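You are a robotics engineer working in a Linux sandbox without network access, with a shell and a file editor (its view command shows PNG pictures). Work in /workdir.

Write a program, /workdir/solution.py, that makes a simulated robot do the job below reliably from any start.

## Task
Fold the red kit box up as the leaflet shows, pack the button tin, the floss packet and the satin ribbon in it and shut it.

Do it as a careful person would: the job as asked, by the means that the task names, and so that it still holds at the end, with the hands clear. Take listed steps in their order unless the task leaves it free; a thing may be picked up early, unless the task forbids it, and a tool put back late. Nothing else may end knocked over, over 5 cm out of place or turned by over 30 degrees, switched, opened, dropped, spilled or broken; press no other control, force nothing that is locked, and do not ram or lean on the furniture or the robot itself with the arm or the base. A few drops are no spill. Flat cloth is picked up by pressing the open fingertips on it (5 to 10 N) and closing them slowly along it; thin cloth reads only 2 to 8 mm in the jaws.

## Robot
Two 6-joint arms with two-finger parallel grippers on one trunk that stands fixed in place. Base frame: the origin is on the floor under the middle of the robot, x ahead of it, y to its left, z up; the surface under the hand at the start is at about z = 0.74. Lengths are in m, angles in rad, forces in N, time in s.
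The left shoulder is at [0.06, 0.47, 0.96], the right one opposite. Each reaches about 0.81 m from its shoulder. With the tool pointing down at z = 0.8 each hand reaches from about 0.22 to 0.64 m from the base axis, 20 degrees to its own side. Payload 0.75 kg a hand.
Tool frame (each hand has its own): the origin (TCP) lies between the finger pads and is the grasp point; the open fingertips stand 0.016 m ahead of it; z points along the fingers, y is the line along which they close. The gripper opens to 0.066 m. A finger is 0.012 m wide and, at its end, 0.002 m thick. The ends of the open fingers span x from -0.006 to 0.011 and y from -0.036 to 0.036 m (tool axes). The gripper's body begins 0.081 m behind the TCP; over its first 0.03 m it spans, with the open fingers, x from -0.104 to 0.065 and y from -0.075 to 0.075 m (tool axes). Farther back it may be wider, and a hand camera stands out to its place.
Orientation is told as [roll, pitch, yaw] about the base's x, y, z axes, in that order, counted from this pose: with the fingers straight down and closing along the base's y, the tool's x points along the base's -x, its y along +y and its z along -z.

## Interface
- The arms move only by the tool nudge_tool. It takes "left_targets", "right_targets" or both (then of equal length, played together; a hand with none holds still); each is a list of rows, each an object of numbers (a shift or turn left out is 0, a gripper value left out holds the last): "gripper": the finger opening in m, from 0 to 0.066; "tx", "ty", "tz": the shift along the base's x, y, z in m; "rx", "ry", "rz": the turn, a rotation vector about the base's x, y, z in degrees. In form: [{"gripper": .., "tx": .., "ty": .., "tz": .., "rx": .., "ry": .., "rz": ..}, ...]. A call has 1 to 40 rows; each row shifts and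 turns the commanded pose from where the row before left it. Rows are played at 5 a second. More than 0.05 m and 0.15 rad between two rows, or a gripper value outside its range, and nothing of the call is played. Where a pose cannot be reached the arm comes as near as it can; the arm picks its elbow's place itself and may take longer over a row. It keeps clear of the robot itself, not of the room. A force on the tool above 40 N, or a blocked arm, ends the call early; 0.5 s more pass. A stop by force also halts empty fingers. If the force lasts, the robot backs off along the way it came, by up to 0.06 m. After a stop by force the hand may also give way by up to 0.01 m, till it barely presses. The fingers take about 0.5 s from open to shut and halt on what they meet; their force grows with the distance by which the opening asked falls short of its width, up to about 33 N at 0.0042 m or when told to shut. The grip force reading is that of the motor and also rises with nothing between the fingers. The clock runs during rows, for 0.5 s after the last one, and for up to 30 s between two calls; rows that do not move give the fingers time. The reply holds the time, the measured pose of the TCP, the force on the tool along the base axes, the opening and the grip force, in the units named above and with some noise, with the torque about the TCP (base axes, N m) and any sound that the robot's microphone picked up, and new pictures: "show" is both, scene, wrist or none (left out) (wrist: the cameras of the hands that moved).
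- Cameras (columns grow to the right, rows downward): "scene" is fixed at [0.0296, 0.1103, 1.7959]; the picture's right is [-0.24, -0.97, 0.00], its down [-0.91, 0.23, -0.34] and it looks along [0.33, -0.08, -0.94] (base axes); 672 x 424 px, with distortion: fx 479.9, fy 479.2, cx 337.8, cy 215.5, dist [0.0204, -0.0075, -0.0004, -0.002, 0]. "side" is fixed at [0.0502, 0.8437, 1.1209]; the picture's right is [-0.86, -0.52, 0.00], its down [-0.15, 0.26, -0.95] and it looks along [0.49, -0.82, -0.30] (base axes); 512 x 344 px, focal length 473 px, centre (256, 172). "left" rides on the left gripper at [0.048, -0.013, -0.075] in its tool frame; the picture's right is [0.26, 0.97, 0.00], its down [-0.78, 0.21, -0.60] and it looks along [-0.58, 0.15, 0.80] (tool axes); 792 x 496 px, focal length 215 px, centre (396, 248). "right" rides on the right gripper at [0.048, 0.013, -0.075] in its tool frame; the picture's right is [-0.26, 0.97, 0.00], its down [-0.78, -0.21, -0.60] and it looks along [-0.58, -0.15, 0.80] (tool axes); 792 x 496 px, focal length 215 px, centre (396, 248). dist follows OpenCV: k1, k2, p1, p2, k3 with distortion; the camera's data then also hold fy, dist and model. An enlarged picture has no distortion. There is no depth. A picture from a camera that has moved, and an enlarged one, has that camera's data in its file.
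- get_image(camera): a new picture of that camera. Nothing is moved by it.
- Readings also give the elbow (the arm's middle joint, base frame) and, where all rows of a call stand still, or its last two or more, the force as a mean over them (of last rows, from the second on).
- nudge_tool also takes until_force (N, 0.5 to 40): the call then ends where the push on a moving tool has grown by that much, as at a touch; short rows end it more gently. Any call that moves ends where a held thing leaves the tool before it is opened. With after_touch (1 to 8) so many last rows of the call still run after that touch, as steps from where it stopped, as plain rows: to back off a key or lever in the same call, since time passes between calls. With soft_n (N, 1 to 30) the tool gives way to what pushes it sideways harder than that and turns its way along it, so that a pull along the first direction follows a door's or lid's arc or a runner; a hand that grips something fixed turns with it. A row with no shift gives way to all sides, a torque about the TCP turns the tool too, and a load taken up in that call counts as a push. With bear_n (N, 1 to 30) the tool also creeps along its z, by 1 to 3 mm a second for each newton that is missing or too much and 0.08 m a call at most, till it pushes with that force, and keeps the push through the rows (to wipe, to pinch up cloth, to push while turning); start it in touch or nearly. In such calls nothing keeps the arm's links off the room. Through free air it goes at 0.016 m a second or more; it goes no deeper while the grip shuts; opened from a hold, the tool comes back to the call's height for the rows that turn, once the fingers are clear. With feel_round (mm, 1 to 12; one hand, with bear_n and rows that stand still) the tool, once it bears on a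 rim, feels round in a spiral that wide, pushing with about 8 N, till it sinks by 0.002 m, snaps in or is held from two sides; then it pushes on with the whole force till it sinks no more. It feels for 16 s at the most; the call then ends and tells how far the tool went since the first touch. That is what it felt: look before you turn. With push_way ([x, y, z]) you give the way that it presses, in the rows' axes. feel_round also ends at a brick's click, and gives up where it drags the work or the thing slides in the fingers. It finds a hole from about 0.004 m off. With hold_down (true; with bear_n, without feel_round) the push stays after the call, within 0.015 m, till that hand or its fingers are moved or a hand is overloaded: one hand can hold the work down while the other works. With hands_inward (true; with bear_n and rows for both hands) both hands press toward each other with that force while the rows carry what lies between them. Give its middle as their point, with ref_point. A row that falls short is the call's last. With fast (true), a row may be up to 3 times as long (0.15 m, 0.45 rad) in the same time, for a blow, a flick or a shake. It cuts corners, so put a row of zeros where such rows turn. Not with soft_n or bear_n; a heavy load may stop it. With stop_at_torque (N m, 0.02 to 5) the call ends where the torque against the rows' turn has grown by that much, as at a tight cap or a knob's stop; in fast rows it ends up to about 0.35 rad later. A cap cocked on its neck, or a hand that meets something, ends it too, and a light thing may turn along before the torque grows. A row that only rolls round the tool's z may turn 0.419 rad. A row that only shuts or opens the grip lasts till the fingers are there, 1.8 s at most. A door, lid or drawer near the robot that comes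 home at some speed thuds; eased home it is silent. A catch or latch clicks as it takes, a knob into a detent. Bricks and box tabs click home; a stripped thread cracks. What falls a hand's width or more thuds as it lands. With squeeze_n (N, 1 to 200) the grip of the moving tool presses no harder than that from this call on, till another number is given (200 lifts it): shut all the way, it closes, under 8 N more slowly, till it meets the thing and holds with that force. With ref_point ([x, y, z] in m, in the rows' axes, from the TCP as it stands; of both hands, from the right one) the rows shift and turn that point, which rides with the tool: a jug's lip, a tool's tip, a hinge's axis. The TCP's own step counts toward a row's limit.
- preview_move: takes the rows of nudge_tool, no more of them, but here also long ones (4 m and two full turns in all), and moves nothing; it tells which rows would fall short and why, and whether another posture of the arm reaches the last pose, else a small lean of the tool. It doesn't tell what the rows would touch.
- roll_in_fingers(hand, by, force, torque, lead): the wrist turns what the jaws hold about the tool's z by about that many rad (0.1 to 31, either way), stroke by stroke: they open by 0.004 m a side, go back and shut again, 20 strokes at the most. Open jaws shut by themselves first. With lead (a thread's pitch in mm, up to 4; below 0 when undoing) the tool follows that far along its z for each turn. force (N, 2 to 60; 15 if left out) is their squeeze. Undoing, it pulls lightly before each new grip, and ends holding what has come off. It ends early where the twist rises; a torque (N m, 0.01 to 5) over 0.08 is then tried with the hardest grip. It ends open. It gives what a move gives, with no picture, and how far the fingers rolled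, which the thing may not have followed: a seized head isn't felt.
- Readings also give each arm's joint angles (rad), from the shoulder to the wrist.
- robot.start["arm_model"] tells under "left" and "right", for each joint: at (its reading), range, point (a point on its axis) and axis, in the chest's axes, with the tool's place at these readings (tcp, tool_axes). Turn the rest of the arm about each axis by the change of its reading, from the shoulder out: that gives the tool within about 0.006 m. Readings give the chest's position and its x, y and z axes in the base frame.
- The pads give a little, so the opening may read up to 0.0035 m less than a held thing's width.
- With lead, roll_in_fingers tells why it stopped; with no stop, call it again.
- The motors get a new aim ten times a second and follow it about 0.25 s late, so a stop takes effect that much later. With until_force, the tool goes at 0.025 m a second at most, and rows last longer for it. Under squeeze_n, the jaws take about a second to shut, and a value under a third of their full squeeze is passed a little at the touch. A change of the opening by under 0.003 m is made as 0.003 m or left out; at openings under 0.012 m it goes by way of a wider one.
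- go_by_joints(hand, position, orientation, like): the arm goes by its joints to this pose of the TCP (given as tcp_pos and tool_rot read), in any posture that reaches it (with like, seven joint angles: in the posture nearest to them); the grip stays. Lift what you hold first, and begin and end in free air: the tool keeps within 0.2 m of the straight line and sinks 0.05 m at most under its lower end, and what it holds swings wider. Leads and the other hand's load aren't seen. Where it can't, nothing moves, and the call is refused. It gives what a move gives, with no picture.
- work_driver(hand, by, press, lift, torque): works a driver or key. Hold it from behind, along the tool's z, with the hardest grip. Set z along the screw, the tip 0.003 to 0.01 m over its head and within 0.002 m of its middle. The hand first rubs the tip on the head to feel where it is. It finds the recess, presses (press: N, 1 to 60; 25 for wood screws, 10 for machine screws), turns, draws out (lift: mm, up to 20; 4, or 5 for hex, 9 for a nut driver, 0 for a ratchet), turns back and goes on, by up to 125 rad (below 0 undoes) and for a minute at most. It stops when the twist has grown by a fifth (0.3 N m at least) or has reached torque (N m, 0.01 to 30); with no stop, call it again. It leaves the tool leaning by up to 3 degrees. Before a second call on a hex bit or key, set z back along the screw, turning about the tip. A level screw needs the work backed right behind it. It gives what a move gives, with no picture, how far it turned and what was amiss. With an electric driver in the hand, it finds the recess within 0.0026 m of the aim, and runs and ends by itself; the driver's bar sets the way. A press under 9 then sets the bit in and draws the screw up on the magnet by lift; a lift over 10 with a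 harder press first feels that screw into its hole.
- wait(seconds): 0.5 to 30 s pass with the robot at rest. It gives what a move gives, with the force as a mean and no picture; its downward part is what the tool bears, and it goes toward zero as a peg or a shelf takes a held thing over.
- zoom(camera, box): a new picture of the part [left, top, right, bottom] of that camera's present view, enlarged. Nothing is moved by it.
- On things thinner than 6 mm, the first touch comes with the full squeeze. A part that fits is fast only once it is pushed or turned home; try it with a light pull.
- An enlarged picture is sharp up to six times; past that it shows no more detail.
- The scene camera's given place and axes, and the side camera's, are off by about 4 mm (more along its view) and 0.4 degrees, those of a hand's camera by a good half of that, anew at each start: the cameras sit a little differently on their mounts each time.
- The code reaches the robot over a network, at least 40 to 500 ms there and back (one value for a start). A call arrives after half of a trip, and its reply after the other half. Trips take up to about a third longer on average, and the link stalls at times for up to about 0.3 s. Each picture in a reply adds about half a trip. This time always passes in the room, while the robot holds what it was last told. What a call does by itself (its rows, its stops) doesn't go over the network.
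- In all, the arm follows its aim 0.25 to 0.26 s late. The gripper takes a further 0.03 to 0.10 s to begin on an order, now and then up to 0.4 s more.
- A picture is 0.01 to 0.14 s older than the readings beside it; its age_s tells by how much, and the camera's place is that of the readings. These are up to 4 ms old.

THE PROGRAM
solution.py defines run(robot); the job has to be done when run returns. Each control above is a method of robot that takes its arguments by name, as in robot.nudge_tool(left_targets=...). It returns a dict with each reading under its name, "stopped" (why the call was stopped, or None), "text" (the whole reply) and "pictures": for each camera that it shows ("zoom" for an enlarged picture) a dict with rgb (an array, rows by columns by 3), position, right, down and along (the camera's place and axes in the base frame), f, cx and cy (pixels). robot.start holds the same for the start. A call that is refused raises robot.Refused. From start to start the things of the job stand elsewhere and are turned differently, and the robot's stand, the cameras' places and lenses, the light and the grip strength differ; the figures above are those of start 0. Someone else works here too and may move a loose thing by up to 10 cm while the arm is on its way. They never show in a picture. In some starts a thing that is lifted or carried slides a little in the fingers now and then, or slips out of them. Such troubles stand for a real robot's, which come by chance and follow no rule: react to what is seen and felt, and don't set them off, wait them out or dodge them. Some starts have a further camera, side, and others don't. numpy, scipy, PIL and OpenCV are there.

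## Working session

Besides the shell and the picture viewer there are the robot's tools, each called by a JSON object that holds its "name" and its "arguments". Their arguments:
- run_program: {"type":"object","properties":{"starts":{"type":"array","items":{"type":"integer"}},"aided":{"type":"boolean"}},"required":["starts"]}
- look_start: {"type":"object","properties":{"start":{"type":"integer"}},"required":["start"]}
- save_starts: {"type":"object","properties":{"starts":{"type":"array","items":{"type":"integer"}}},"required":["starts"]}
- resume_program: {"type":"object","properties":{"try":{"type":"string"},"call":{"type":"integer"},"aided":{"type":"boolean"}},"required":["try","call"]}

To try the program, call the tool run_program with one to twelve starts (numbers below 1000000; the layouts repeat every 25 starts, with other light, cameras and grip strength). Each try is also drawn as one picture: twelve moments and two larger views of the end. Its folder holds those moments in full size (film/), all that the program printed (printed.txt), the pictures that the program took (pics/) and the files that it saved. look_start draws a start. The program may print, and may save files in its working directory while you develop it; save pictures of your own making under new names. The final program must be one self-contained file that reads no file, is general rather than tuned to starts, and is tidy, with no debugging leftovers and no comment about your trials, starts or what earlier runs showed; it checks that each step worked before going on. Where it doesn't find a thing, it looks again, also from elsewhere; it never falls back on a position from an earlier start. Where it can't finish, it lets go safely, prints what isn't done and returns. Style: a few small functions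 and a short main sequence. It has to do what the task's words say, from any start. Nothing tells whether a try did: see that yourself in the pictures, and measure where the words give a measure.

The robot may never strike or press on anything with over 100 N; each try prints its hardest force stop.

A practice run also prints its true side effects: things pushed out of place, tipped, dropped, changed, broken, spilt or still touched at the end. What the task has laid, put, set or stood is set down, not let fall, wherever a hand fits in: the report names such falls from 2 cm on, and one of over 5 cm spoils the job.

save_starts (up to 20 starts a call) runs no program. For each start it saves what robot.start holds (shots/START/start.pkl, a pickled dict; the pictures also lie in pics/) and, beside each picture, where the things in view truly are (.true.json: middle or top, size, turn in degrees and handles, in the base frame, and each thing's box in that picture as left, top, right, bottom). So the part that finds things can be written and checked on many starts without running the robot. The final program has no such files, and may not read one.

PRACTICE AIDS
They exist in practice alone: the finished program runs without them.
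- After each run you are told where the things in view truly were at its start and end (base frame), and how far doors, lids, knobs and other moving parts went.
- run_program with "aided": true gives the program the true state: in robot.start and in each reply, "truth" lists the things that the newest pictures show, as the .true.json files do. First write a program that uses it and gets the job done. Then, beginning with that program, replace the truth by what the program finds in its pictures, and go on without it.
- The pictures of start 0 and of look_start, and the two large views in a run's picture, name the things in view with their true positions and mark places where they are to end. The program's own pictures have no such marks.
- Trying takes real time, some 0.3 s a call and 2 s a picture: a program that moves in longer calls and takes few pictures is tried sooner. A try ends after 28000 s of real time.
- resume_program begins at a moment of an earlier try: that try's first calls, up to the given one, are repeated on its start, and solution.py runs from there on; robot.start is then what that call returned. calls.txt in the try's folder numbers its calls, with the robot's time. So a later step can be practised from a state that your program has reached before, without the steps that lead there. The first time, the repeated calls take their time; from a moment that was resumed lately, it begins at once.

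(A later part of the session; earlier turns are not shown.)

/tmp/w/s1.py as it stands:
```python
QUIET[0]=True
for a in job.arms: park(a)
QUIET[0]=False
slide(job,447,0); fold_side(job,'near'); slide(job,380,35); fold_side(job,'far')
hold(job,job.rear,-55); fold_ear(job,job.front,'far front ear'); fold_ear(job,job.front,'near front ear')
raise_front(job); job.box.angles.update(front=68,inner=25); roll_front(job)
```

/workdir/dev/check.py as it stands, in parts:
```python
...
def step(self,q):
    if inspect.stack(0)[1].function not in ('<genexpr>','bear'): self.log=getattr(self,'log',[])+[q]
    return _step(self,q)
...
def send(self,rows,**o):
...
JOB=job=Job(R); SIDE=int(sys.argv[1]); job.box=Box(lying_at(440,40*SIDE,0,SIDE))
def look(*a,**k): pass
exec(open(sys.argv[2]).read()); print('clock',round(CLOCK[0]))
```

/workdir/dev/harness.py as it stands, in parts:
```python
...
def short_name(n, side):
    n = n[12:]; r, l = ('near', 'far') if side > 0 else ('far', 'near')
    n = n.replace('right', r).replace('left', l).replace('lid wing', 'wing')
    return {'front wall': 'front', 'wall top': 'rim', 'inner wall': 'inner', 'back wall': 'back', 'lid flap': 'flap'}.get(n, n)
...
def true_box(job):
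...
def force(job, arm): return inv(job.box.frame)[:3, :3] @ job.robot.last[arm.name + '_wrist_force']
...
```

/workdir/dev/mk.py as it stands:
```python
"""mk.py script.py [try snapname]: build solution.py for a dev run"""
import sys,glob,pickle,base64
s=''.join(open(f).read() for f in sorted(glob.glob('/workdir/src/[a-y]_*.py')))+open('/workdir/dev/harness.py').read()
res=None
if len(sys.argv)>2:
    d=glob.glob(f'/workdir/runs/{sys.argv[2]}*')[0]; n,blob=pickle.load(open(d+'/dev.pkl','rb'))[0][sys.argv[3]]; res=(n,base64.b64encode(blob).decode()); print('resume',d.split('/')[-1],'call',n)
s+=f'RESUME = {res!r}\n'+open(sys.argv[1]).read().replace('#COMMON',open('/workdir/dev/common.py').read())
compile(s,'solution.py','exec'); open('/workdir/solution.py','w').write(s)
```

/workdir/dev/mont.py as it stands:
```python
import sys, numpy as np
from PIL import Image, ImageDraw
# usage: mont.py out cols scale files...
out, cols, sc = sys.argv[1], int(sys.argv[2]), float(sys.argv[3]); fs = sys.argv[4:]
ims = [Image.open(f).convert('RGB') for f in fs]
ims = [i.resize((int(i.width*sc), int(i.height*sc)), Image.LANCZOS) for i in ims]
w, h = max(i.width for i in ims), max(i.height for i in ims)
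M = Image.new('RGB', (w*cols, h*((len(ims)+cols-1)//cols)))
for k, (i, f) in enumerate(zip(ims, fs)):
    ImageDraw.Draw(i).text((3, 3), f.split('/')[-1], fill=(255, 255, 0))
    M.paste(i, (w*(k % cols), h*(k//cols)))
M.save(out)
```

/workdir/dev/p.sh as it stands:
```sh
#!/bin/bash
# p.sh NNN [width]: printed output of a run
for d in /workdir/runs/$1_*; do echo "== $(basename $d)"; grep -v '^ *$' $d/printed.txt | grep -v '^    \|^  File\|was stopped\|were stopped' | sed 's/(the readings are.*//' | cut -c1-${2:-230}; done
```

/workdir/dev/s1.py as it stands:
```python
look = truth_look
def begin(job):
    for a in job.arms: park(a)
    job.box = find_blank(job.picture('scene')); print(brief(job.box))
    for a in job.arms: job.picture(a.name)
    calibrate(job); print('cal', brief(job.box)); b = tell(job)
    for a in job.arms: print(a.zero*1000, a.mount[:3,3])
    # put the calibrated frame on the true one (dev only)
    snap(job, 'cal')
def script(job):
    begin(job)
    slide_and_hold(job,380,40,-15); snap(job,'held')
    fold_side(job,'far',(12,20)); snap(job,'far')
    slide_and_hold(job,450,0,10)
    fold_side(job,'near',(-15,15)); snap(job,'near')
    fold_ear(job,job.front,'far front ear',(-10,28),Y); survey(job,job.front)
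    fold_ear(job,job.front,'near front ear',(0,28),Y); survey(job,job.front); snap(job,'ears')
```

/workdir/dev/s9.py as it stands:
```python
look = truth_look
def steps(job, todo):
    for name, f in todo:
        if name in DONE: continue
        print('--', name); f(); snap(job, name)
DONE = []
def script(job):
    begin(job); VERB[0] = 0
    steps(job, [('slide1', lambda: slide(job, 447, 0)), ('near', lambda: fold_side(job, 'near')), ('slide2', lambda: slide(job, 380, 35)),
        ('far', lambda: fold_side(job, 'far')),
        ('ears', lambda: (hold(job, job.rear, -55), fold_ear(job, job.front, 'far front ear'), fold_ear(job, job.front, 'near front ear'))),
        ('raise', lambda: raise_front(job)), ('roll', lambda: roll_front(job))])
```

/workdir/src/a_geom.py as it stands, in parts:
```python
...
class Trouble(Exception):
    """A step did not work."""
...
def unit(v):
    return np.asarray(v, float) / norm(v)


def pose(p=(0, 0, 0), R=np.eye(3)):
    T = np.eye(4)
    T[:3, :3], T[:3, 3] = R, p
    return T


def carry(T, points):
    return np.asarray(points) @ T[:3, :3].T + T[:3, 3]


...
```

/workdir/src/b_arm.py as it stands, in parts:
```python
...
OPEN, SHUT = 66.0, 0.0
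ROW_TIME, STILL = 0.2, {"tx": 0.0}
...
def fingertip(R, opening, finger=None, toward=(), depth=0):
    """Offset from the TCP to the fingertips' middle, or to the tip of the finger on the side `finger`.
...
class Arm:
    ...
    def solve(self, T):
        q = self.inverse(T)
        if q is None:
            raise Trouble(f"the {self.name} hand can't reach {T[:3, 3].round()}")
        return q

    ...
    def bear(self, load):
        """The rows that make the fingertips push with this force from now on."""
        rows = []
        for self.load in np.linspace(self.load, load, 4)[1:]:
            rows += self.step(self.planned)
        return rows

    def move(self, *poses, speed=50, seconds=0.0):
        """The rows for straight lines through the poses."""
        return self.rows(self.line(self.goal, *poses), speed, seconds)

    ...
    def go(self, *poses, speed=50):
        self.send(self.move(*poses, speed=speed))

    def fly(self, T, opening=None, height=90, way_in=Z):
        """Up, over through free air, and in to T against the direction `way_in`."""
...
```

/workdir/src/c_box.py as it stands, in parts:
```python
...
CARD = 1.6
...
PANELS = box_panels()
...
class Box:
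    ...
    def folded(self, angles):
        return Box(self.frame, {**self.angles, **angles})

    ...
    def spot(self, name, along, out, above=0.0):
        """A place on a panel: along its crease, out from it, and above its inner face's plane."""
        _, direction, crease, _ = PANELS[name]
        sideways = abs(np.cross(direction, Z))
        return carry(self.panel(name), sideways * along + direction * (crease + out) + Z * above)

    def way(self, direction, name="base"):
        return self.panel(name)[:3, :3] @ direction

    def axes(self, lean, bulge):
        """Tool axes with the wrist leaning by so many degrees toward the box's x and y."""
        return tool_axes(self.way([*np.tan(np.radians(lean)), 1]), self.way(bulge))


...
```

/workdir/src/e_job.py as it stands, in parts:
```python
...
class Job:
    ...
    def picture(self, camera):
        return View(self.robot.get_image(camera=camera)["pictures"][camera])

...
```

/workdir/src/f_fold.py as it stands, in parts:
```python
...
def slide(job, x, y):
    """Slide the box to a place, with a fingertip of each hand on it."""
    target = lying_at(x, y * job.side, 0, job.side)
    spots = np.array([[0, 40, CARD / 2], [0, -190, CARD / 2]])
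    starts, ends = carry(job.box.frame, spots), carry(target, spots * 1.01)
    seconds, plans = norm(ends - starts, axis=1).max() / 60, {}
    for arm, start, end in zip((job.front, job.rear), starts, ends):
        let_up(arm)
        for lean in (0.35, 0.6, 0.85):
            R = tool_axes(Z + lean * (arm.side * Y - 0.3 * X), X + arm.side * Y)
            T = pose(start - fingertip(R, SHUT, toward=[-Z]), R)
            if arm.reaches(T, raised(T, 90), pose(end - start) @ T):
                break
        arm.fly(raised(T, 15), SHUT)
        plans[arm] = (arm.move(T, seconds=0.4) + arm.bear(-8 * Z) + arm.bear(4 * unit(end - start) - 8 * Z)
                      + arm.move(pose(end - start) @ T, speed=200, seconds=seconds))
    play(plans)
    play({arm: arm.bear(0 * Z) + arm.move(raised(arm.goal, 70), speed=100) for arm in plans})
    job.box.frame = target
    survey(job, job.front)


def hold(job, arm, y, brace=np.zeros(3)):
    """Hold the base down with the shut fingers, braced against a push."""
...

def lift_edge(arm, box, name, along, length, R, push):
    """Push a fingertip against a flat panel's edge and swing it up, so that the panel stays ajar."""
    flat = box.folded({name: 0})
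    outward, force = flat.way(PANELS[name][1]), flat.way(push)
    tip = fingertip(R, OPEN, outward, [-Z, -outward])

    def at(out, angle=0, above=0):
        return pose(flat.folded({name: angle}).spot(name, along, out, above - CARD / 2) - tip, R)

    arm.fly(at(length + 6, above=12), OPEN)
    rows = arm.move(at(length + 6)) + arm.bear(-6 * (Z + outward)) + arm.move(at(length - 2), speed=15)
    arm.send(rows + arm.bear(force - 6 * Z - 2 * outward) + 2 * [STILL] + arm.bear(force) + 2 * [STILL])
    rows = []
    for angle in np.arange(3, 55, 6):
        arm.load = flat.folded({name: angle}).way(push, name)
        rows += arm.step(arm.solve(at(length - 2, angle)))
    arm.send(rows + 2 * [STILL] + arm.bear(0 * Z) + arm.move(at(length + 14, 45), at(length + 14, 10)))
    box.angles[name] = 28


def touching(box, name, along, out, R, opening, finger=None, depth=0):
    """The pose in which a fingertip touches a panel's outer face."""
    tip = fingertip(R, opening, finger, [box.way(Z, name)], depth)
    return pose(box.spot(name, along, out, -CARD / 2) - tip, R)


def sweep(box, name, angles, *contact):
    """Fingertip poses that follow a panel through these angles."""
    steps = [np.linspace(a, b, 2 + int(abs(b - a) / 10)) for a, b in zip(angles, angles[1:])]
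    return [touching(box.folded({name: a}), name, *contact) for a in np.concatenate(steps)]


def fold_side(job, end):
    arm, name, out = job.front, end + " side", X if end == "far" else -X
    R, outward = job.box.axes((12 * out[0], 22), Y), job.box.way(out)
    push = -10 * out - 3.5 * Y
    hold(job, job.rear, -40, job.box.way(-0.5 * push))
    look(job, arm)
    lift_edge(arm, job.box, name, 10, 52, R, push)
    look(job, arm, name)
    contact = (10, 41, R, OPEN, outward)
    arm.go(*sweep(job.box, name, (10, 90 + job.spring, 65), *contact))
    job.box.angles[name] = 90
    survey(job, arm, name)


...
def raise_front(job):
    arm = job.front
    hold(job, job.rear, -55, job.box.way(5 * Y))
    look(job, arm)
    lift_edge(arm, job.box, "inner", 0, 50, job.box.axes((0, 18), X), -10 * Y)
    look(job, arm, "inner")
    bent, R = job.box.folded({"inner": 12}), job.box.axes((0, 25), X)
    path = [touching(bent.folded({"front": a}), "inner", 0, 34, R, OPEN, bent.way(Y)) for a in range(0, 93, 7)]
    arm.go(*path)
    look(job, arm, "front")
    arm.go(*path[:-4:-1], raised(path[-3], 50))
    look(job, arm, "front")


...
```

View /tmp/a.png

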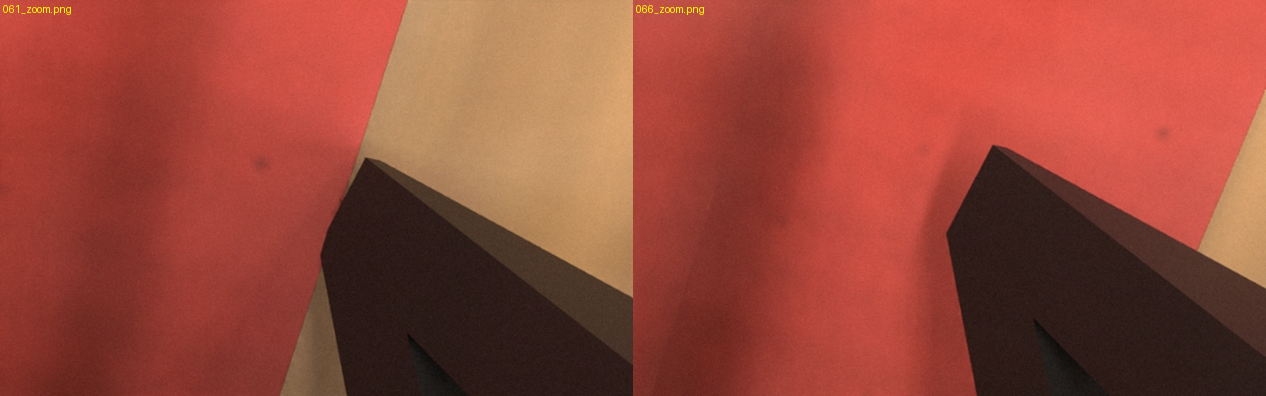

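```bash
cd /workdir; python3 - <<'E'
s=open('src/f_fold.py').read()
a=s.index('def lift_edge('); b=s.index('def touching(')
s=s[:a]+'''def lift_edge(arm, box, name, along, length, R):
    """Push a fingertip against a flat panel's edge and swing it up."""
    flat, out = box.folded({name: 0}), PANELS[name][1]
    outward = flat.way(out)
    tip = fingertip(R, OPEN, outward, [-Z, -outward])

    def at(radius, angle=0, above=0):
        return pose(flat.folded({name: angle}).spot(name, along, radius, above - CARD / 2) - tip, R)

    arm.fly(at(length + 6, above=12), OPEN, height=45)
    rows = arm.move(at(length + 6)) + arm.bear(-6 * (Z + outward)) + arm.move(at(length - 2), speed=20)
    rows += arm.bear(-6 * Z - 12 * outward) + [STILL] + arm.bear(-10 * outward)
    for angle in (5, 13, 22, 31, 40, 48):
        arm.load = -10 * flat.folded({name: angle - 5}).way(out, name)
        rows += arm.step(arm.solve(at(length - 2, angle)))
    arm.send(rows + [STILL] + arm.bear(0 * Z) + arm.move(at(length + 10, 40), at(length + 10, 12)))
    box.angles[name] = 25


def set_ajar(job, arm, name, *edge):
    for attempt in range(6):
        lift_edge(arm, job.box, name, *edge)
        look(job, arm, name)
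        if job.box.angles[name] > 10:
            return
    raise Trouble(f"the {name} doesn't come up")


'''+s[b:]
s=s.replace('''    push = -10 * out - 3.5 * Y
    hold(job, job.rear, -40, job.box.way(-0.5 * push))
    look(job, arm)
    lift_edge(arm, job.box, name, 10, 52, R, push)
    look(job, arm, name)
    contact = (10, 41,''','''    hold(job, job.rear, -38, 5 * outward)
    look(job, arm)
    set_ajar(job, arm, name, 5, 52, R)
    contact = (10, 41,''')
s=s.replace('''    lift_edge(arm, job.box, "inner", 0, 50, job.box.axes((0, 18), X), -10 * Y)
    look(job, arm, "inner")
''','''    set_ajar(job, arm, "inner", 0, 50, job.box.axes((0, 15), X))
''')
s=s.replace('''    starts, ends = carry(job.box.frame, spots), carry(target, spots * 1.01)
''','''    starts, ends = carry(job.box.frame, spots), carry(target, spots * 1.01)
    ends += [8 * unit(end - start) for start, end in zip(starts, ends)]
''')
open('src/f_fold.py','w').write(s)
E
sed -i 's/slide(job, 380, 35)/slide(job, 375, 45)/' dev/s9.py; sed -i 's/slide(job,380,35)/slide(job,375,45)/' /tmp/w/s1.py
sed -i 's/^def look(\*a,\*\*k): pass/def look(*a,**k): pass/' dev/check.py
python3 dev/check.py 1 /tmp/w/s1.py | cut -c1-150 | awk 'NR<=44' | grep -v '^fly<survey\|^let_up'; python3 dev/mk.py dev/s9.py
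```

```text
fly<slide                              F n18 q2<0.72 q4 0.3 q5 0.63..1.16 q6 1.3 |  |
fly<slide                              L n16 q2<0.62 q4 0.4 q5 0.56..1.16 q6 1.1 |  |
slide                                  F n17 q2<0.87 q4 0.3 q5 0.60..0.70 q6 1.4 |  |
slide                                  L n17 q2<0.65 q4 0.5 q5 0.52..0.55 q6 1.0 |  |
slide                                  F n 9 q2<0.85 q4 0.3 q5 0.71..0.84 q6 1.4 |  |
slide                                  L n 9 q2<0.60 q4 0.5 q5 0.53..0.68 q6 1.0 |  |
fly<hold<fold_side                     L n15 q2<0.82 q4 0.6 q5 0.69..0.84 q6 2.0 | table 53 |
hold<fold_side                         L n 7 q2<0.86 q4 0.6 q5 0.70..0.71 q6 1.9 | table 38 |
fly<lift_edge<set_ajar<fold_side       F n 9 q2<0.66 q4 0.6 q5 0.40..0.71 q6 2.5 | hand 59 |
lift_edge<set_ajar<fold_side           F n36 q2<0.70 q4 0.1 q5 0.37..0.49 q6 2.5 | table 54 hand 50 |
go<fold_side                           F n16 q2<0.70 q4 0.2 q5 0.40..0.56 q6 2.5 | table 57 hand 32 | fing near side 0
fly<slide                              F n13 q2<0.82 q4 0.6 q5 0.71..0.85 q6 1.8 | hand 40 |
fly<slide                              L n17 q2<0.80 q4 0.6 q5 0.55..0.85 q6 2.0 |  |
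slide                                  F n20 q2<0.85 q4 0.4 q5 0.44..0.70 q6 1.4 |  | body near front ear 18 fing near front ear 0
slide                                  L n20 q2<0.62 q4 0.5 q5 0.38..0.54 q6 1.0 |  | fing near back ear 1
slide                                  F n 9 q2<0.60 q4 0.4 q5 0.45..0.60 q6 1.4 |  | fing near front ear 0
slide                                  L n 9 q2<0.53 q4 0.5 q5 0.39..0.55 q6 1.2 |  | fing near back ear 1
fly<hold<fold_side                     L n15 q2<0.77 q4 0.6 q5 0.57..0.73 q6 2.1 | table 53 |
hold<fold_side                         L n 7 q2<0.80 q4 0.6 q5 0.57..0.59 q6 2.0 | table 38 |
fly<lift_edge<set_ajar<fold_side       F n12 q2<1.06 q4 0.7 q5 0.57..1.24 q6 2.1 | hand 46 |
lift_edge<set_ajar<fold_side           F n36 q2<1.08 q4 0.5 q5 1.16..1.22 q6 2.1 | table 54 hand 32 leaf 58 |
go<fold_side                           F n16 q2<1.05 q4 0.5 q5 1.02..1.19 q6 2.1 | table 57 hand 32 | fing far side 0
fly<hold                               L n 9 q2<0.75 q4 0.6 q5 0.58..0.74 q6 2.1 | table 53 |
hold                                   L n 7 q2<0.77 q4 0.6 q5 0.55..0.57 q6 1.9 | table 38 |
fly<fold_ear                           F n 9 q2<0.69 q4 0.7 q5 0.57..0.92 q6 1.8 |  | fing far front ear 20
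go<fold_ear                            F n17 q2<0.69 q4 0.5 q5 0.67..0.82 q6 1.8 |  | fing far front ear 0
fly<fold_ear                           F n 7 q2<0.30 q4 0.8 q5 0.38..0.57 q6 2.0 | slab 25 | fing near front ear 20
go<fold_ear                            F n17 q2<0.45 q4 0.8 q5 0.38..0.52 q6 1.9 | slab 25 | fing near front ear 0
fly<hold<raise_front                   L n 8 q2<0.74 q4 0.6 q5 0.58..0.72 q6 2.1 | table 53 |
hold<raise_front                       L n 7 q2<0.77 q4 0.6 q5 0.55..0.57 q6 1.9 | table 38 |
fly<lift_edge<set_ajar<raise_front     F n18 q2<0.46 q4 0.7 q5 0.57..0.64 q6 1.6 |  |
lift_edge<set_ajar<raise_front         F n36 q2<0.50 q4 0.4 q5 0.55..0.65 q6 0.4 |  |
go<raise_front                         F n20 q2<0.48 q4 0.8 q5 0.54..0.74 q6 0.4 | hand 58 | fing inner 2
go<raise_front                         F n10 q2<0.43 q4 0.5 q5 0.73..0.85 q6 0.4 | hand 58 |
fly<roll_front                         F n 7 q2<0.39 q4 0.4 q5 0.85..0.95 q6 0.7 |  | fing inner 11
```

{"name": "run_program", "arguments": {"starts": [0,6], "aided": true}}

```text
start 0: the program ran to its end; ended at 282 s after 123 calls; force stops 0; side effects: kit box is still touched; picture: runs/022_start0/film.png
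truly, at the start (base frame, m): red kit box middle [0.405, 0.036, 0.741], turned 175.0 degrees; button tin middle [0.358, 0.318, 0.749], turned 24.0 degrees; red kit box inside top [0.405, 0.035, 0.742], turned 175.0 degrees; floss packet middle [0.544, 0.387, 0.749], turned -134.0 degrees; satin ribbon middle [0.414, -0.467, 0.749], turned -1.0 degrees; red kit box inner wall middle [0.42, 0.202, 0.741], turned to -0.0 degrees (shut 90.0, open 0.0); red kit box wall top middle [0.417, 0.174, 0.741], turned to -0.0 degrees (shut 90.0, open 0.0); red kit box front wall middle [0.415, 0.146, 0.741], turned to -0.0 degrees (shut 90.0, open 0.0); red kit box left front ear middle [0.521, 0.138, 0.741], turned to -0.0 degrees (shut 90.0, open 0.0); red kit box right back ear middle [0.289, -0.064, 0.741], turned to 0.0 degrees (shut 90.0, open 0.0); red kit box back wall middle [0.396, -0.074, 0.741], turned to -0.0 degrees (shut 90.0, open 0.0); red kit box right lid wing middle [0.288, -0.176, 0.741], turned to 0.0 degrees (shut 90.0, open 0.0); red kit box lid middle [0.386, -0.181, 0.741], turned to 0.0 degrees (shut 90.0, open 0.0); red kit box right front ear middle [0.309, 0.156, 0.741], turned to -0.0 degrees (shut 90.0, open 0.0); red kit box right side middle [0.299, 0.045, 0.741], turned to -0.0 degrees (shut 90.0, open 0.0); red kit box left lid wing middle [0.484, -0.193, 0.741], turned to 0.0 degrees (shut 90.0, open 0.0)
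truly, at the end (base frame, m): red kit box middle [0.387, 0.051, 0.741], turned 179.0 degrees; button tin middle [0.358, 0.318, 0.749], turned 24.0 degrees; red kit box inside top [0.387, 0.049, 0.742], turned 179.0 degrees; floss packet middle [0.544, 0.387, 0.749], turned -134.0 degrees; satin ribbon middle [0.414, -0.467, 0.749], turned -1.0 degrees; red kit box inner wall middle [0.389, 0.217, 0.751], turned to 5.3 degrees (shut 90.0, open 0.0); red kit box back wall middle [0.385, -0.06, 0.741], turned to 0.0 degrees (shut 90.0, open 0.0); red kit box wall top middle [0.389, 0.189, 0.745], turned to 4.2 degrees (shut 90.0, open 0.0); red kit box front wall middle [0.388, 0.161, 0.743], turned to 4.0 degrees (shut 90.0, open 0.0); red kit box right back ear middle [0.286, -0.058, 0.759], turned to 0.0 degrees (shut 90.0, open 0.0); red kit box left back ear middle [0.485, -0.061, 0.759], turned to 0.0 degrees (shut 90.0, open 0.0); red kit box left front ear middle [0.473, 0.151, 0.775], turned to 49.3 degrees (shut 90.0, open 0.0); red kit box right front ear middle [0.304, 0.153, 0.775], turned to 48.9 degrees (shut 90.0, open 0.0); red kit box right side middle [0.287, 0.052, 0.759], turned to 43.9 degrees (shut 90.0, open 0.0); red kit box left side middle [0.487, 0.049, 0.759], turned to 42.9 degrees (shut 90.0, open 0.0); red kit box lid middle [0.384, -0.167, 0.741], turned to -0.0 degrees (shut 90.0, open 0.0)
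truly, parts that move: red kit box inner wall turns from 90 (shut) to 0 (open) degrees: -0 at the start, -0 to 5.4 on the way, 5.3 at the end; red kit box wall top turns from 90 (shut) to 0 (open) degrees: -0 at the start, -0 to 4.2 on the way, 4.2 at the end; red kit box front wall turns from 90 (shut) to 0 (open) degrees: -0 at the start, -0 to 4 on the way, 4 at the end; red kit box left front ear turns from 90 (shut) to 0 (open) degrees: -0 at the start, -0 to 63.3 on the way, 49.3 at the end; red kit box right back ear turns from 90 (shut) to 0 (open) degrees: 0 at the start, 0 to 0 on the way, 0 at the end; red kit box back wall turns from 90 (shut) to 0 (open) degrees: -0 at the start, -0 to -0 on the way, 0 at the end; red kit box right lid wing turns from 90 (shut) to 0 (open) degrees: 0 at the start, 0 to 0.1 on the way, 0.1 at the end; red kit box lid turns from 90 (shut) to 0 (open) degrees: 0 at the start, 0 to 0 on the way, -0 at the end

start 6: the program ran to its end; ended at 290 s after 127 calls; force stops 0; side effects: kit box is still touched; picture: runs/022_start6/film.png
truly, at the start (base frame, m): red kit box middle [0.443, -0.066, 0.741], turned 5.0 degrees; button tin middle [0.654, 0.322, 0.749], turned 73.0 degrees; red kit box inside top [0.443, -0.065, 0.742], turned 5.0 degrees; floss packet middle [0.349, 0.343, 0.749], turned 29.0 degrees; satin ribbon middle [0.47, -0.402, 0.749], turned 156.0 degrees; red kit box lid middle [0.424, 0.151, 0.741], turned to 0.0 degrees (shut 90.0, open 0.0); red kit box left front ear middle [0.346, -0.186, 0.741], turned to -0.0 degrees (shut 90.0, open 0.0); red kit box left lid wing middle [0.326, 0.146, 0.741], turned to 0.0 degrees (shut 90.0, open 0.0); red kit box front wall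 middle [0.452, -0.177, 0.741], turned to -0.0 degrees (shut 90.0, open 0.0); red kit box lid flap middle [0.415, 0.253, 0.741], turned to 0.0 degrees (shut 90.0, open 0.0); red kit box wall top middle [0.454, -0.205, 0.741], turned to -0.0 degrees (shut 90.0, open 0.0); red kit box inner wall middle [0.457, -0.233, 0.741], turned to -0.0 degrees (shut 90.0, open 0.0); red kit box left side middle [0.336, -0.075, 0.741], turned to -0.0 degrees (shut 90.0, open 0.0); red kit box back wall middle [0.433, 0.044, 0.741], turned to -0.0 degrees (shut 90.0, open 0.0); red kit box right lid wing middle [0.522, 0.163, 0.741], turned to 0.0 degrees (shut 90.0, open 0.0); red kit box left back ear middle [0.327, 0.034, 0.741], turned to 0.0 degrees (shut 90.0, open 0.0)
truly, at the end (base frame, m): red kit box middle [0.378, -0.05, 0.741], turned 1.0 degrees; button tin middle [0.654, 0.322, 0.749], turned 73.0 degrees; red kit box inside top [0.378, -0.049, 0.742], turned 1.0 degrees; floss packet middle [0.347, 0.346, 0.749], turned 34.0 degrees; satin ribbon middle [0.47, -0.402, 0.749], turned 156.0 degrees; red kit box inner wall middle [0.38, -0.217, 0.747], turned to 7.2 degrees (shut 90.0, open 0.0); red kit box back wall middle [0.376, 0.06, 0.741], turned to 0.0 degrees (shut 90.0, open 0.0); red kit box wall top middle [0.38, -0.19, 0.741], turned to 5.1 degrees (shut 90.0, open 0.0); red kit box front wall middle [0.38, -0.161, 0.741], turned to -0.0 degrees (shut 90.0, open 0.0); red kit box right back ear middle [0.476, 0.061, 0.758], turned to 0.1 degrees (shut 90.0, open 0.0); red kit box left back ear middle [0.277, 0.058, 0.759], turned to 0.1 degrees (shut 90.0, open 0.0); red kit box right front ear middle [0.465, -0.15, 0.775], turned to 49.3 degrees (shut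 90.0, open 0.0); red kit box left front ear middle [0.28, -0.164, 0.759], turned to -0.6 degrees (shut 90.0, open 0.0); red kit box right side middle [0.478, -0.049, 0.758], turned to 41.3 degrees (shut 90.0, open 0.0); red kit box left side middle [0.278, -0.052, 0.76], turned to 45.3 degrees (shut 90.0, open 0.0); red kit box lid middle [0.374, 0.167, 0.741], turned to -0.0 degrees (shut 90.0, open 0.0)
truly, parts that move: red kit box lid turns from 90 (shut) to 0 (open) degrees: 0 at the start, 0 to 0 on the way, -0 at the end; red kit box left front ear turns from 90 (shut) to 0 (open) degrees: -0 at the start, -0.6 to -0 on the way, -0.6 at the end; red kit box left lid wing turns from 90 (shut) to 0 (open) degrees: 0 at the start, 0 to 0.1 on the way, 0.1 at the end; red kit box front wall turns from 90 (shut) to 0 (open) degrees: -0 at the start, -0 to 0.9 on the way, -0 at the end; red kit box lid flap turns from 90 (shut) to 0 (open) degrees: 0 at the start, 0 to 0.3 on the way, 0.3 at the end; red kit box wall top turns from 90 (shut) to 0 (open) degrees: -0 at the start, -0.5 to 5.1 on the way, 5.1 at the end; red kit box inner wall turns from 90 (shut) to 0 (open) degrees: -0 at the start, -0.5 to 7.2 on the way, 7.2 at the end; red kit box left side turns from 90 (shut) to 0 (open) degrees: -0 at the start, -0 to 65.3 on the way, 45.3 at the end
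```

```bash
cd /workdir; dev/p.sh 022
```

```text
== 022_start0
cal (401.2,38.2,-4.6) 
  #26 TRUE (405.0,35.9,-4.9)  
== snap cal at call 26
-- slide1
  #33 TRUE (452.5,-0.1,-1.5)  
== snap slide1 at call 33
-- near
  #37 TRUE (453.3,1.1,-1.6)  
  #41 TRUE (453.3,1.1,-1.6)  
  #45 TRUE (453.3,1.2,-1.7) ns=6 
  #49 TRUE (453.3,1.2,-1.7) ns=23 
  #53 TRUE (453.3,1.1,-1.9) ns=46 
== snap near at call 53
-- slide2
  #61 TRUE (380.0,45.7,-1.3) ns=46 
== snap slide2 at call 61
-- far
  #65 TRUE (381.1,46.8,-1.4) ns=46 
  #69 TRUE (380.2,47.6,-0.7) ns=46 
  #73 TRUE (380.2,47.8,-0.3) fs=8 ns=46 
  #77 TRUE (381.1,47.8,-0.2) fs=26 ns=46 
  #81 TRUE (381.1,47.8,-0.2) fs=45 ns=46 
== snap far at call 81
-- ears
  #89 TRUE (381.1,48.8,-0.2) fs=43 ffe=50 ns=46 
  #94 TRUE (381.1,48.8,-0.2) fs=43 ffe=50 ns=44 nfe=49 
== snap ears at call 94
-- raise
  #99 TRUE (382.1,50.2,-0.2) fs=43 ffe=49 ns=44 nfe=49 
  #103 TRUE (383.1,51.8,-0.1) fs=43 ffe=49 ns=44 nfe=49 
  #107 TRUE (383.1,52.3,-0.2) rim=4 inner=5 fs=43 ffe=49 ns=44 nfe=49 
  #111 TRUE (383.1,52.6,-0.3) front=2 rim=4 inner=5 fs=43 ffe=49 ns=44 nfe=49 
  #115 TRUE (383.1,52.6,-0.5) front=3 rim=4 inner=5 fs=43 ffe=49 ns=44 nfe=49 
  #119 TRUE (383.1,52.6,-0.5) front=3 rim=4 inner=5 fs=43 ffe=49 ns=44 nfe=49 
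  #123 TRUE (383.1,52.9,-0.6) front=4 rim=4 inner=5 fs=43 ffe=49 ns=44 nfe=49 
Traceback (most recent call last):
<run_path>.Trouble: the inner doesn't come up
== 022_start6
cal (444.9,-68.2,4.5) 
  #26 TRUE (442.9,-66.1,4.9)  
== snap cal at call 26
-- slide1
  #33 TRUE (450.5,4.2,0.0)  
== snap slide1 at call 33
-- near
  #37 TRUE (450.4,3.6,0.0)  
  #41 TRUE (450.4,3.2,0.2)  
  #45 TRUE (451.4,2.6,0.3)  
  #49 TRUE (451.4,2.4,0.4)  
  #53 TRUE (451.4,2.3,0.4) ns=2 
  #57 TRUE (452.4,2.3,0.5) ns=20 
  #61 TRUE (452.4,2.0,0.7) ns=45 
== snap near at call 61
-- slide2
  #69 TRUE (377.1,-48.1,1.1) ns=45 
== snap slide2 at call 69
-- far
  #73 TRUE (378.1,-49.2,1.0) ns=44 
  #77 TRUE (379.1,-49.5,0.7) ns=44 
  #81 TRUE (379.1,-50.0,0.4) fs=15 ns=44 
  #85 TRUE (379.1,-50.2,0.2) fs=44 ns=44 
== snap far at call 85
-- ears
  #93 TRUE (379.1,-51.0,-0.0) fs=41 ffe=49 ns=44 
  #98 TRUE (380.1,-51.0,0.1) fs=41 ffe=49 ns=45 nfe=-1 
== snap ears at call 98
-- raise
  #103 TRUE (380.1,-52.0,0.0) fs=41 ffe=49 ns=45 nfe=-1 
  #107 TRUE (380.1,-53.0,0.1) fs=41 ffe=49 ns=45 nfe=-1 
  #111 TRUE (380.1,-52.5,0.2) fs=41 ffe=49 ns=45 nfe=-1 
  #115 TRUE (380.1,-52.2,0.3) front=1 fs=41 ffe=49 ns=45 nfe=-1 
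  #119 TRUE (380.0,-52.2,0.4) rim=5 inner=7 fs=41 ffe=49 ns=45 nfe=-1 
  #123 TRUE (380.1,-52.2,0.5) rim=5 inner=7 fs=41 ffe=49 ns=45 nfe=-1 
  #127 TRUE (380.1,-52.0,0.5) rim=5 inner=7 fs=41 ffe=49 ns=45 nfe=-1 
Traceback (most recent call last):
<run_path>.Trouble: the inner doesn't come up
```

```bash
cd /workdir; cat > dev/s10.py <<'E'
look = truth_look
def ang(job, arm, name):
    job.picture(arm.name); job.picture('scene') if not any(short_name(t['name'], job.side) == name for t in job.robot.truth if 'now' in t) else 0
    return round(true_box(job)[0].angles[name], 1)
def script(job):
    VERB[0] = 0
    arm = job.front
    hold(job, job.rear, -65)
    for name, out, trials in (('near side', -X, [(90, 0), (90, 8), (110, 0), (125, 0), (140, 0), (140, 8)]), ('far side', X, [(135, 0), (135, 0), (135, 0), (155, 0)])):
        R = job.box.axes((10 * out[0], 22), Y); contact = (25, 41, R, SHUT, None, 8); now = 45
        for top, wait in trials:
            path = sweep(job.box, name, (now - 20, top), *contact)
            arm.fly(path[0], SHUT); arm.go(*path); a = ang(job, arm, name); f = force(job, arm)
            if wait: job.robot.wait(seconds=wait)
            arm.go(*path[::-1]); r = ang(job, arm, name); job.robot.wait(seconds=4); now = ang(job, arm, name)
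            print(name, 'top', top, 'wait', wait, 'true', a, f, 'rest', r, now)
E
python3 dev/mk.py dev/s10.py 022_start0 far
```

```text
resume 022_start0 call 81
```

{"name": "resume_program", "arguments": {"try": "022_start0", "call": 81, "aided": true}}

```text
start 0: the program ran to its end; ended at 194 s after 3 calls; force stops 0; side effects: kit box is still touched; picture: runs/023_start0/film.png
truly, at the start (base frame, m): red kit box middle [0.405, 0.036, 0.741], turned 175.0 degrees; button tin middle [0.358, 0.318, 0.749], turned 24.0 degrees; red kit box inside top [0.405, 0.035, 0.742], turned 175.0 degrees; floss packet middle [0.544, 0.387, 0.749], turned -134.0 degrees; satin ribbon middle [0.414, -0.467, 0.749], turned -1.0 degrees; red kit box inner wall middle [0.42, 0.202, 0.741], turned to -0.0 degrees (shut 90.0, open 0.0); red kit box wall top middle [0.417, 0.174, 0.741], turned to -0.0 degrees (shut 90.0, open 0.0); red kit box front wall middle [0.415, 0.146, 0.741], turned to -0.0 degrees (shut 90.0, open 0.0); red kit box left front ear middle [0.521, 0.138, 0.741], turned to -0.0 degrees (shut 90.0, open 0.0); red kit box right back ear middle [0.289, -0.064, 0.741], turned to 0.0 degrees (shut 90.0, open 0.0); red kit box back wall middle [0.396, -0.074, 0.741], turned to -0.0 degrees (shut 90.0, open 0.0); red kit box right lid wing middle [0.288, -0.176, 0.741], turned to 0.0 degrees (shut 90.0, open 0.0); red kit box lid middle [0.386, -0.181, 0.741], turned to 0.0 degrees (shut 90.0, open 0.0); red kit box right front ear middle [0.309, 0.156, 0.741], turned to -0.0 degrees (shut 90.0, open 0.0); red kit box right side middle [0.299, 0.045, 0.741], turned to -0.0 degrees (shut 90.0, open 0.0); red kit box left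 lid wing middle [0.484, -0.193, 0.741], turned to 0.0 degrees (shut 90.0, open 0.0)
truly, at the end (base frame, m): red kit box middle [0.384, 0.046, 0.741], turned 180.0 degrees; button tin middle [0.358, 0.318, 0.749], turned 24.0 degrees; red kit box inside top [0.384, 0.044, 0.742], turned 180.0 degrees; floss packet middle [0.544, 0.387, 0.749], turned -134.0 degrees; satin ribbon middle [0.414, -0.467, 0.749], turned -1.0 degrees; red kit box back wall middle [0.384, -0.065, 0.741], turned to 0.0 degrees (shut 90.0, open 0.0); red kit box right back ear middle [0.285, -0.064, 0.759], turned to 0.0 degrees (shut 90.0, open 0.0); red kit box left back ear middle [0.483, -0.065, 0.759], turned to 0.0 degrees (shut 90.0, open 0.0); red kit box front wall middle [0.385, 0.156, 0.741], turned to 0.0 degrees (shut 90.0, open 0.0); red kit box wall top middle [0.386, 0.185, 0.741], turned to -0.0 degrees (shut 90.0, open 0.0); red kit box inner wall middle [0.386, 0.213, 0.741], turned to -0.0 degrees (shut 90.0, open 0.0); red kit box right side middle [0.285, 0.046, 0.76], turned to 45.5 degrees (shut 90.0, open 0.0); red kit box left side middle [0.484, 0.045, 0.76], turned to 45.4 degrees (shut 90.0, open 0.0); red kit box left front ear middle [0.484, 0.156, 0.759], turned to 0.0 degrees (shut 90.0, open 0.0); red kit box right front ear middle [0.286, 0.158, 0.759], turned to 0.0 degrees (shut 90.0, open 0.0); red kit box lid middle [0.383, -0.172, 0.741], turned to -0.0 degrees (shut 90.0, open 0.0)
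truly, parts that move: red kit box inner wall turns from 90 (shut) to 0 (open) degrees: -0 at the start, -0 to -0 on the way, -0 at the end; red kit box wall top turns from 90 (shut) to 0 (open) degrees: -0 at the start, -0 to -0 on the way, -0 at the end; red kit box front wall turns from 90 (shut) to 0 (open) degrees: -0 at the start, -0 to -0 on the way, 0 at the end; red kit box left front ear turns from 90 (shut) to 0 (open) degrees: -0 at the start, -0 to -0 on the way, 0 at the end; red kit box right back ear turns from 90 (shut) to 0 (open) degrees: 0 at the start, 0 to 0 on the way, 0 at the end; red kit box back wall turns from 90 (shut) to 0 (open) degrees: -0 at the start, -0 to -0 on the way, 0 at the end; red kit box right lid wing turns from 90 (shut) to 0 (open) degrees: 0 at the start, 0 to 0.1 on the way, 0.1 at the end; red kit box lid turns from 90 (shut) to 0 (open) degrees: 0 at the start, 0 to 0 on the way, -0 at the end
```

```bash
cd /workdir; dev/p.sh 023
```

```text
== 023_start0
Traceback (most recent call last):
<run_path>.Trouble: the left hand can't reach [256.  81. 801.]
```

```bash
cd /workdir; sed -i 's/R = job.box.axes((10 \* out\[0\], 22), Y)/R = job.box.axes((10 if out[0] > 0 else 0, 15), Y)/' dev/s10.py; python3 dev/mk.py dev/s10.py 022_start0 far
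```

```text
resume 022_start0 call 81
```

{"name": "resume_program", "arguments": {"try": "022_start0", "call": 81, "aided": true}}

```text
start 0: the program ran to its end; ended at 232 s after 19 calls; force stops 1, the hardest at 51 N; side effects: kit box is still touched; kit box right side is still touched; picture: runs/024_start0/film.png
truly, at the start (base frame, m): red kit box middle [0.405, 0.036, 0.741], turned 175.0 degrees; button tin middle [0.358, 0.318, 0.749], turned 24.0 degrees; red kit box inside top [0.405, 0.035, 0.742], turned 175.0 degrees; floss packet middle [0.544, 0.387, 0.749], turned -134.0 degrees; satin ribbon middle [0.414, -0.467, 0.749], turned -1.0 degrees; red kit box inner wall middle [0.42, 0.202, 0.741], turned to -0.0 degrees (shut 90.0, open 0.0); red kit box wall top middle [0.417, 0.174, 0.741], turned to -0.0 degrees (shut 90.0, open 0.0); red kit box front wall middle [0.415, 0.146, 0.741], turned to -0.0 degrees (shut 90.0, open 0.0); red kit box left front ear middle [0.521, 0.138, 0.741], turned to -0.0 degrees (shut 90.0, open 0.0); red kit box right back ear middle [0.289, -0.064, 0.741], turned to 0.0 degrees (shut 90.0, open 0.0); red kit box back wall middle [0.396, -0.074, 0.741], turned to -0.0 degrees (shut 90.0, open 0.0); red kit box right lid wing middle [0.288, -0.176, 0.741], turned to 0.0 degrees (shut 90.0, open 0.0); red kit box lid middle [0.386, -0.181, 0.741], turned to 0.0 degrees (shut 90.0, open 0.0); red kit box right front ear middle [0.309, 0.156, 0.741], turned to -0.0 degrees (shut 90.0, open 0.0); red kit box right side middle [0.299, 0.045, 0.741], turned to -0.0 degrees (shut 90.0, open 0.0); red kit box left lid wing middle [0.484, -0.193, 0.741], turned to 0.0 degrees (shut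 90.0, open 0.0)
truly, at the end (base frame, m): red kit box middle [0.387, 0.046, 0.741], turned 179.0 degrees; button tin middle [0.358, 0.318, 0.749], turned 24.0 degrees; red kit box inside top [0.387, 0.044, 0.742], turned 179.0 degrees; floss packet middle [0.544, 0.387, 0.749], turned -134.0 degrees; satin ribbon middle [0.414, -0.467, 0.749], turned -1.0 degrees; red kit box right side middle [0.28, 0.047, 0.741], turned to -0.0 degrees (shut 90.0, open 0.0); red kit box back wall middle [0.386, -0.065, 0.741], turned to -0.0 degrees (shut 90.0, open 0.0); red kit box right front ear middle [0.281, 0.158, 0.741], turned to 0.9 degrees (shut 90.0, open 0.0); red kit box left back ear middle [0.485, -0.065, 0.759], turned to 0.0 degrees (shut 90.0, open 0.0); red kit box right back ear middle [0.279, -0.063, 0.741], turned to 0.6 degrees (shut 90.0, open 0.0); red kit box left side middle [0.486, 0.044, 0.76], turned to 45.3 degrees (shut 90.0, open 0.0); red kit box front wall middle [0.388, 0.156, 0.741], turned to 0.0 degrees (shut 90.0, open 0.0); red kit box lid middle [0.384, -0.172, 0.741], turned to -0.0 degrees (shut 90.0, open 0.0); red kit box wall top middle [0.388, 0.185, 0.741], turned to -0.0 degrees (shut 90.0, open 0.0); red kit box left lid wing middle [0.482, -0.177, 0.741], turned to 0.1 degrees (shut 90.0, open 0.0); red kit box right lid wing middle [0.286, -0.175, 0.741], turned to 0.1 degrees (shut 90.0, open 0.0)
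truly, parts that move: red kit box inner wall turns from 90 (shut) to 0 (open) degrees: -0 at the start, -0 to -0 on the way, -0 at the end; red kit box wall top turns from 90 (shut) to 0 (open) degrees: -0 at the start, -0 to -0 on the way, -0 at the end; red kit box front wall turns from 90 (shut) to 0 (open) degrees: -0 at the start, -0 to -0 on the way, 0 at the end; red kit box left front ear turns from 90 (shut) to 0 (open) degrees: -0 at the start, -0 to -0 on the way, 0 at the end; red kit box right back ear turns from 90 (shut) to 0 (open) degrees: 0 at the start, 0 to 0.6 on the way, 0.6 at the end; red kit box back wall turns from 90 (shut) to 0 (open) degrees: -0 at the start, -0 to -0 on the way, -0 at the end; red kit box right lid wing turns from 90 (shut) to 0 (open) degrees: 0 at the start, 0 to 0.1 on the way, 0.1 at the end; red kit box lid turns from 90 (shut) to 0 (open) degrees: 0 at the start, 0 to 0 on the way, -0 at the end
```

```bash
cd /workdir; dev/p.sh 024
```

```text
== 024_start0
near side top 90 wait 0 true 93.3 [-5.1  5.7  4.3] rest 23.7 23.1
near side top 90 wait 8 true 17.6 [-4.   4.8  2.4] rest -0.1 -0.1
  #100 !! stopped in row 12 (left hand): the force on the tool passed its limit at 51 N 
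Traceback (most recent call last):
<run_path>.Trouble: stopped in row 12 (left hand): the force on the tool passed its limit at 51 N 
```

```bash
cd /workdir; ls runs/024*/pics | grep png | tr '\n' ' '; python3 dev/mont.py /tmp/a.png 3 0.6 $(ls runs/024*/pics/*left.png | tail -6); python3 dev/post.py 024 82 100
```

```text
105_scene.png 112_left.png 114_left.png 116_left.png 120_left.png 124_left.png 126_left.png 82 r 7 tips [ -5.5 -40.3  16.2] F [ 3.1  3.5 -5.1] w=0.0 
83 r 9 tips [  2.9 -65.6  17.1] F [0.8 1.7 2.8] w=0.0 
84 r 7 tips [  2.  -67.1   0.5] F [-4.6 -6.3 29.3] w=0.0 
85 l 12 tips [-137.    23.7    4.3] F [-4.8  2.2  5.9] w=0.0 
86 l 8 tips [-83.2  23.2  43.9] F [-5.1  5.7  4.3] w=0.0 
88 l 8 tips [-137.    22.6    4.7] F [-7.   2.6  7.7] w=0.0 
92 l 10 tips [-121.2   23.2   -0.1] F [-5.  12.3 25.4] w=0.0 
93 l 9 tips [-83.   25.7  38. ] F [-4.   4.8  2.4] w=0.0 
96 l 9 tips [-119.1   27.    -0.6] F [-8.2 18.9 30.8] w=0.0 
100 l 12 tips [-109.    22.     1.1] F [ 0.  -0.1  0.7] w=0.3 stopped in row 12 (left hand): the force on the tool passed its limit at 51 N (the readings are from after the stop); the commanded pose is now the measured one
```

View /tmp/a.png

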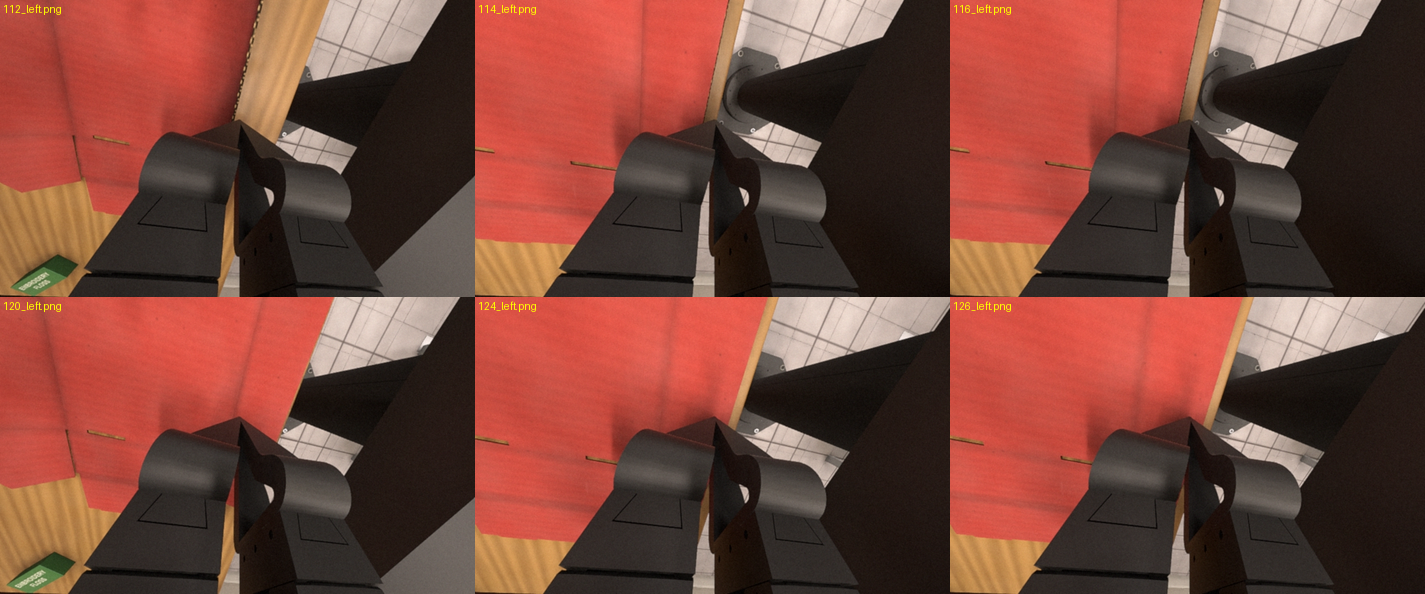

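```bash
cd /workdir; cat > dev/s10.py <<'E'
look = truth_look
def ang(job, arm, name):
    job.picture(arm.name); job.picture('scene') if not any(short_name(t['name'], job.side) == name for t in job.robot.truth if 'now' in t) else 0
    return round(true_box(job)[0].angles[name], 1)
def script(job):
    VERB[0] = 0
    arm = job.front
    hold(job, job.rear, -65)
    for name, out, trials in (('far side', X, [(90, 0), (90, 10), (112, 0), (112, 10), (125, 0), (140, 0), (155, 0), (155, 10)]),):
        R = job.box.axes((12, 22), Y); contact = (25, 41, R, OPEN, job.box.way(out))
        clear = pose(job.box.way(26 * X)) @ touching(job.box.folded({name: 45}), name, *contact)
        arm.fly(clear, OPEN)
        for top, wait in trials:
            path = sweep(job.box, name, (45, top), *contact)
            arm.go(*path); a = ang(job, arm, name); f = force(job, arm)
            if wait: job.robot.wait(seconds=wait)
            arm.go(*path[:2:-1], clear); r = ang(job, arm, name); job.robot.wait(seconds=4); now = ang(job, arm, name)
            print(name, 'top', top, 'wait', wait, 'true', a, f, 'rest', r, now)
E
python3 dev/mk.py dev/s10.py 022_start0 far
```

```text
resume 022_start0 call 81
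```

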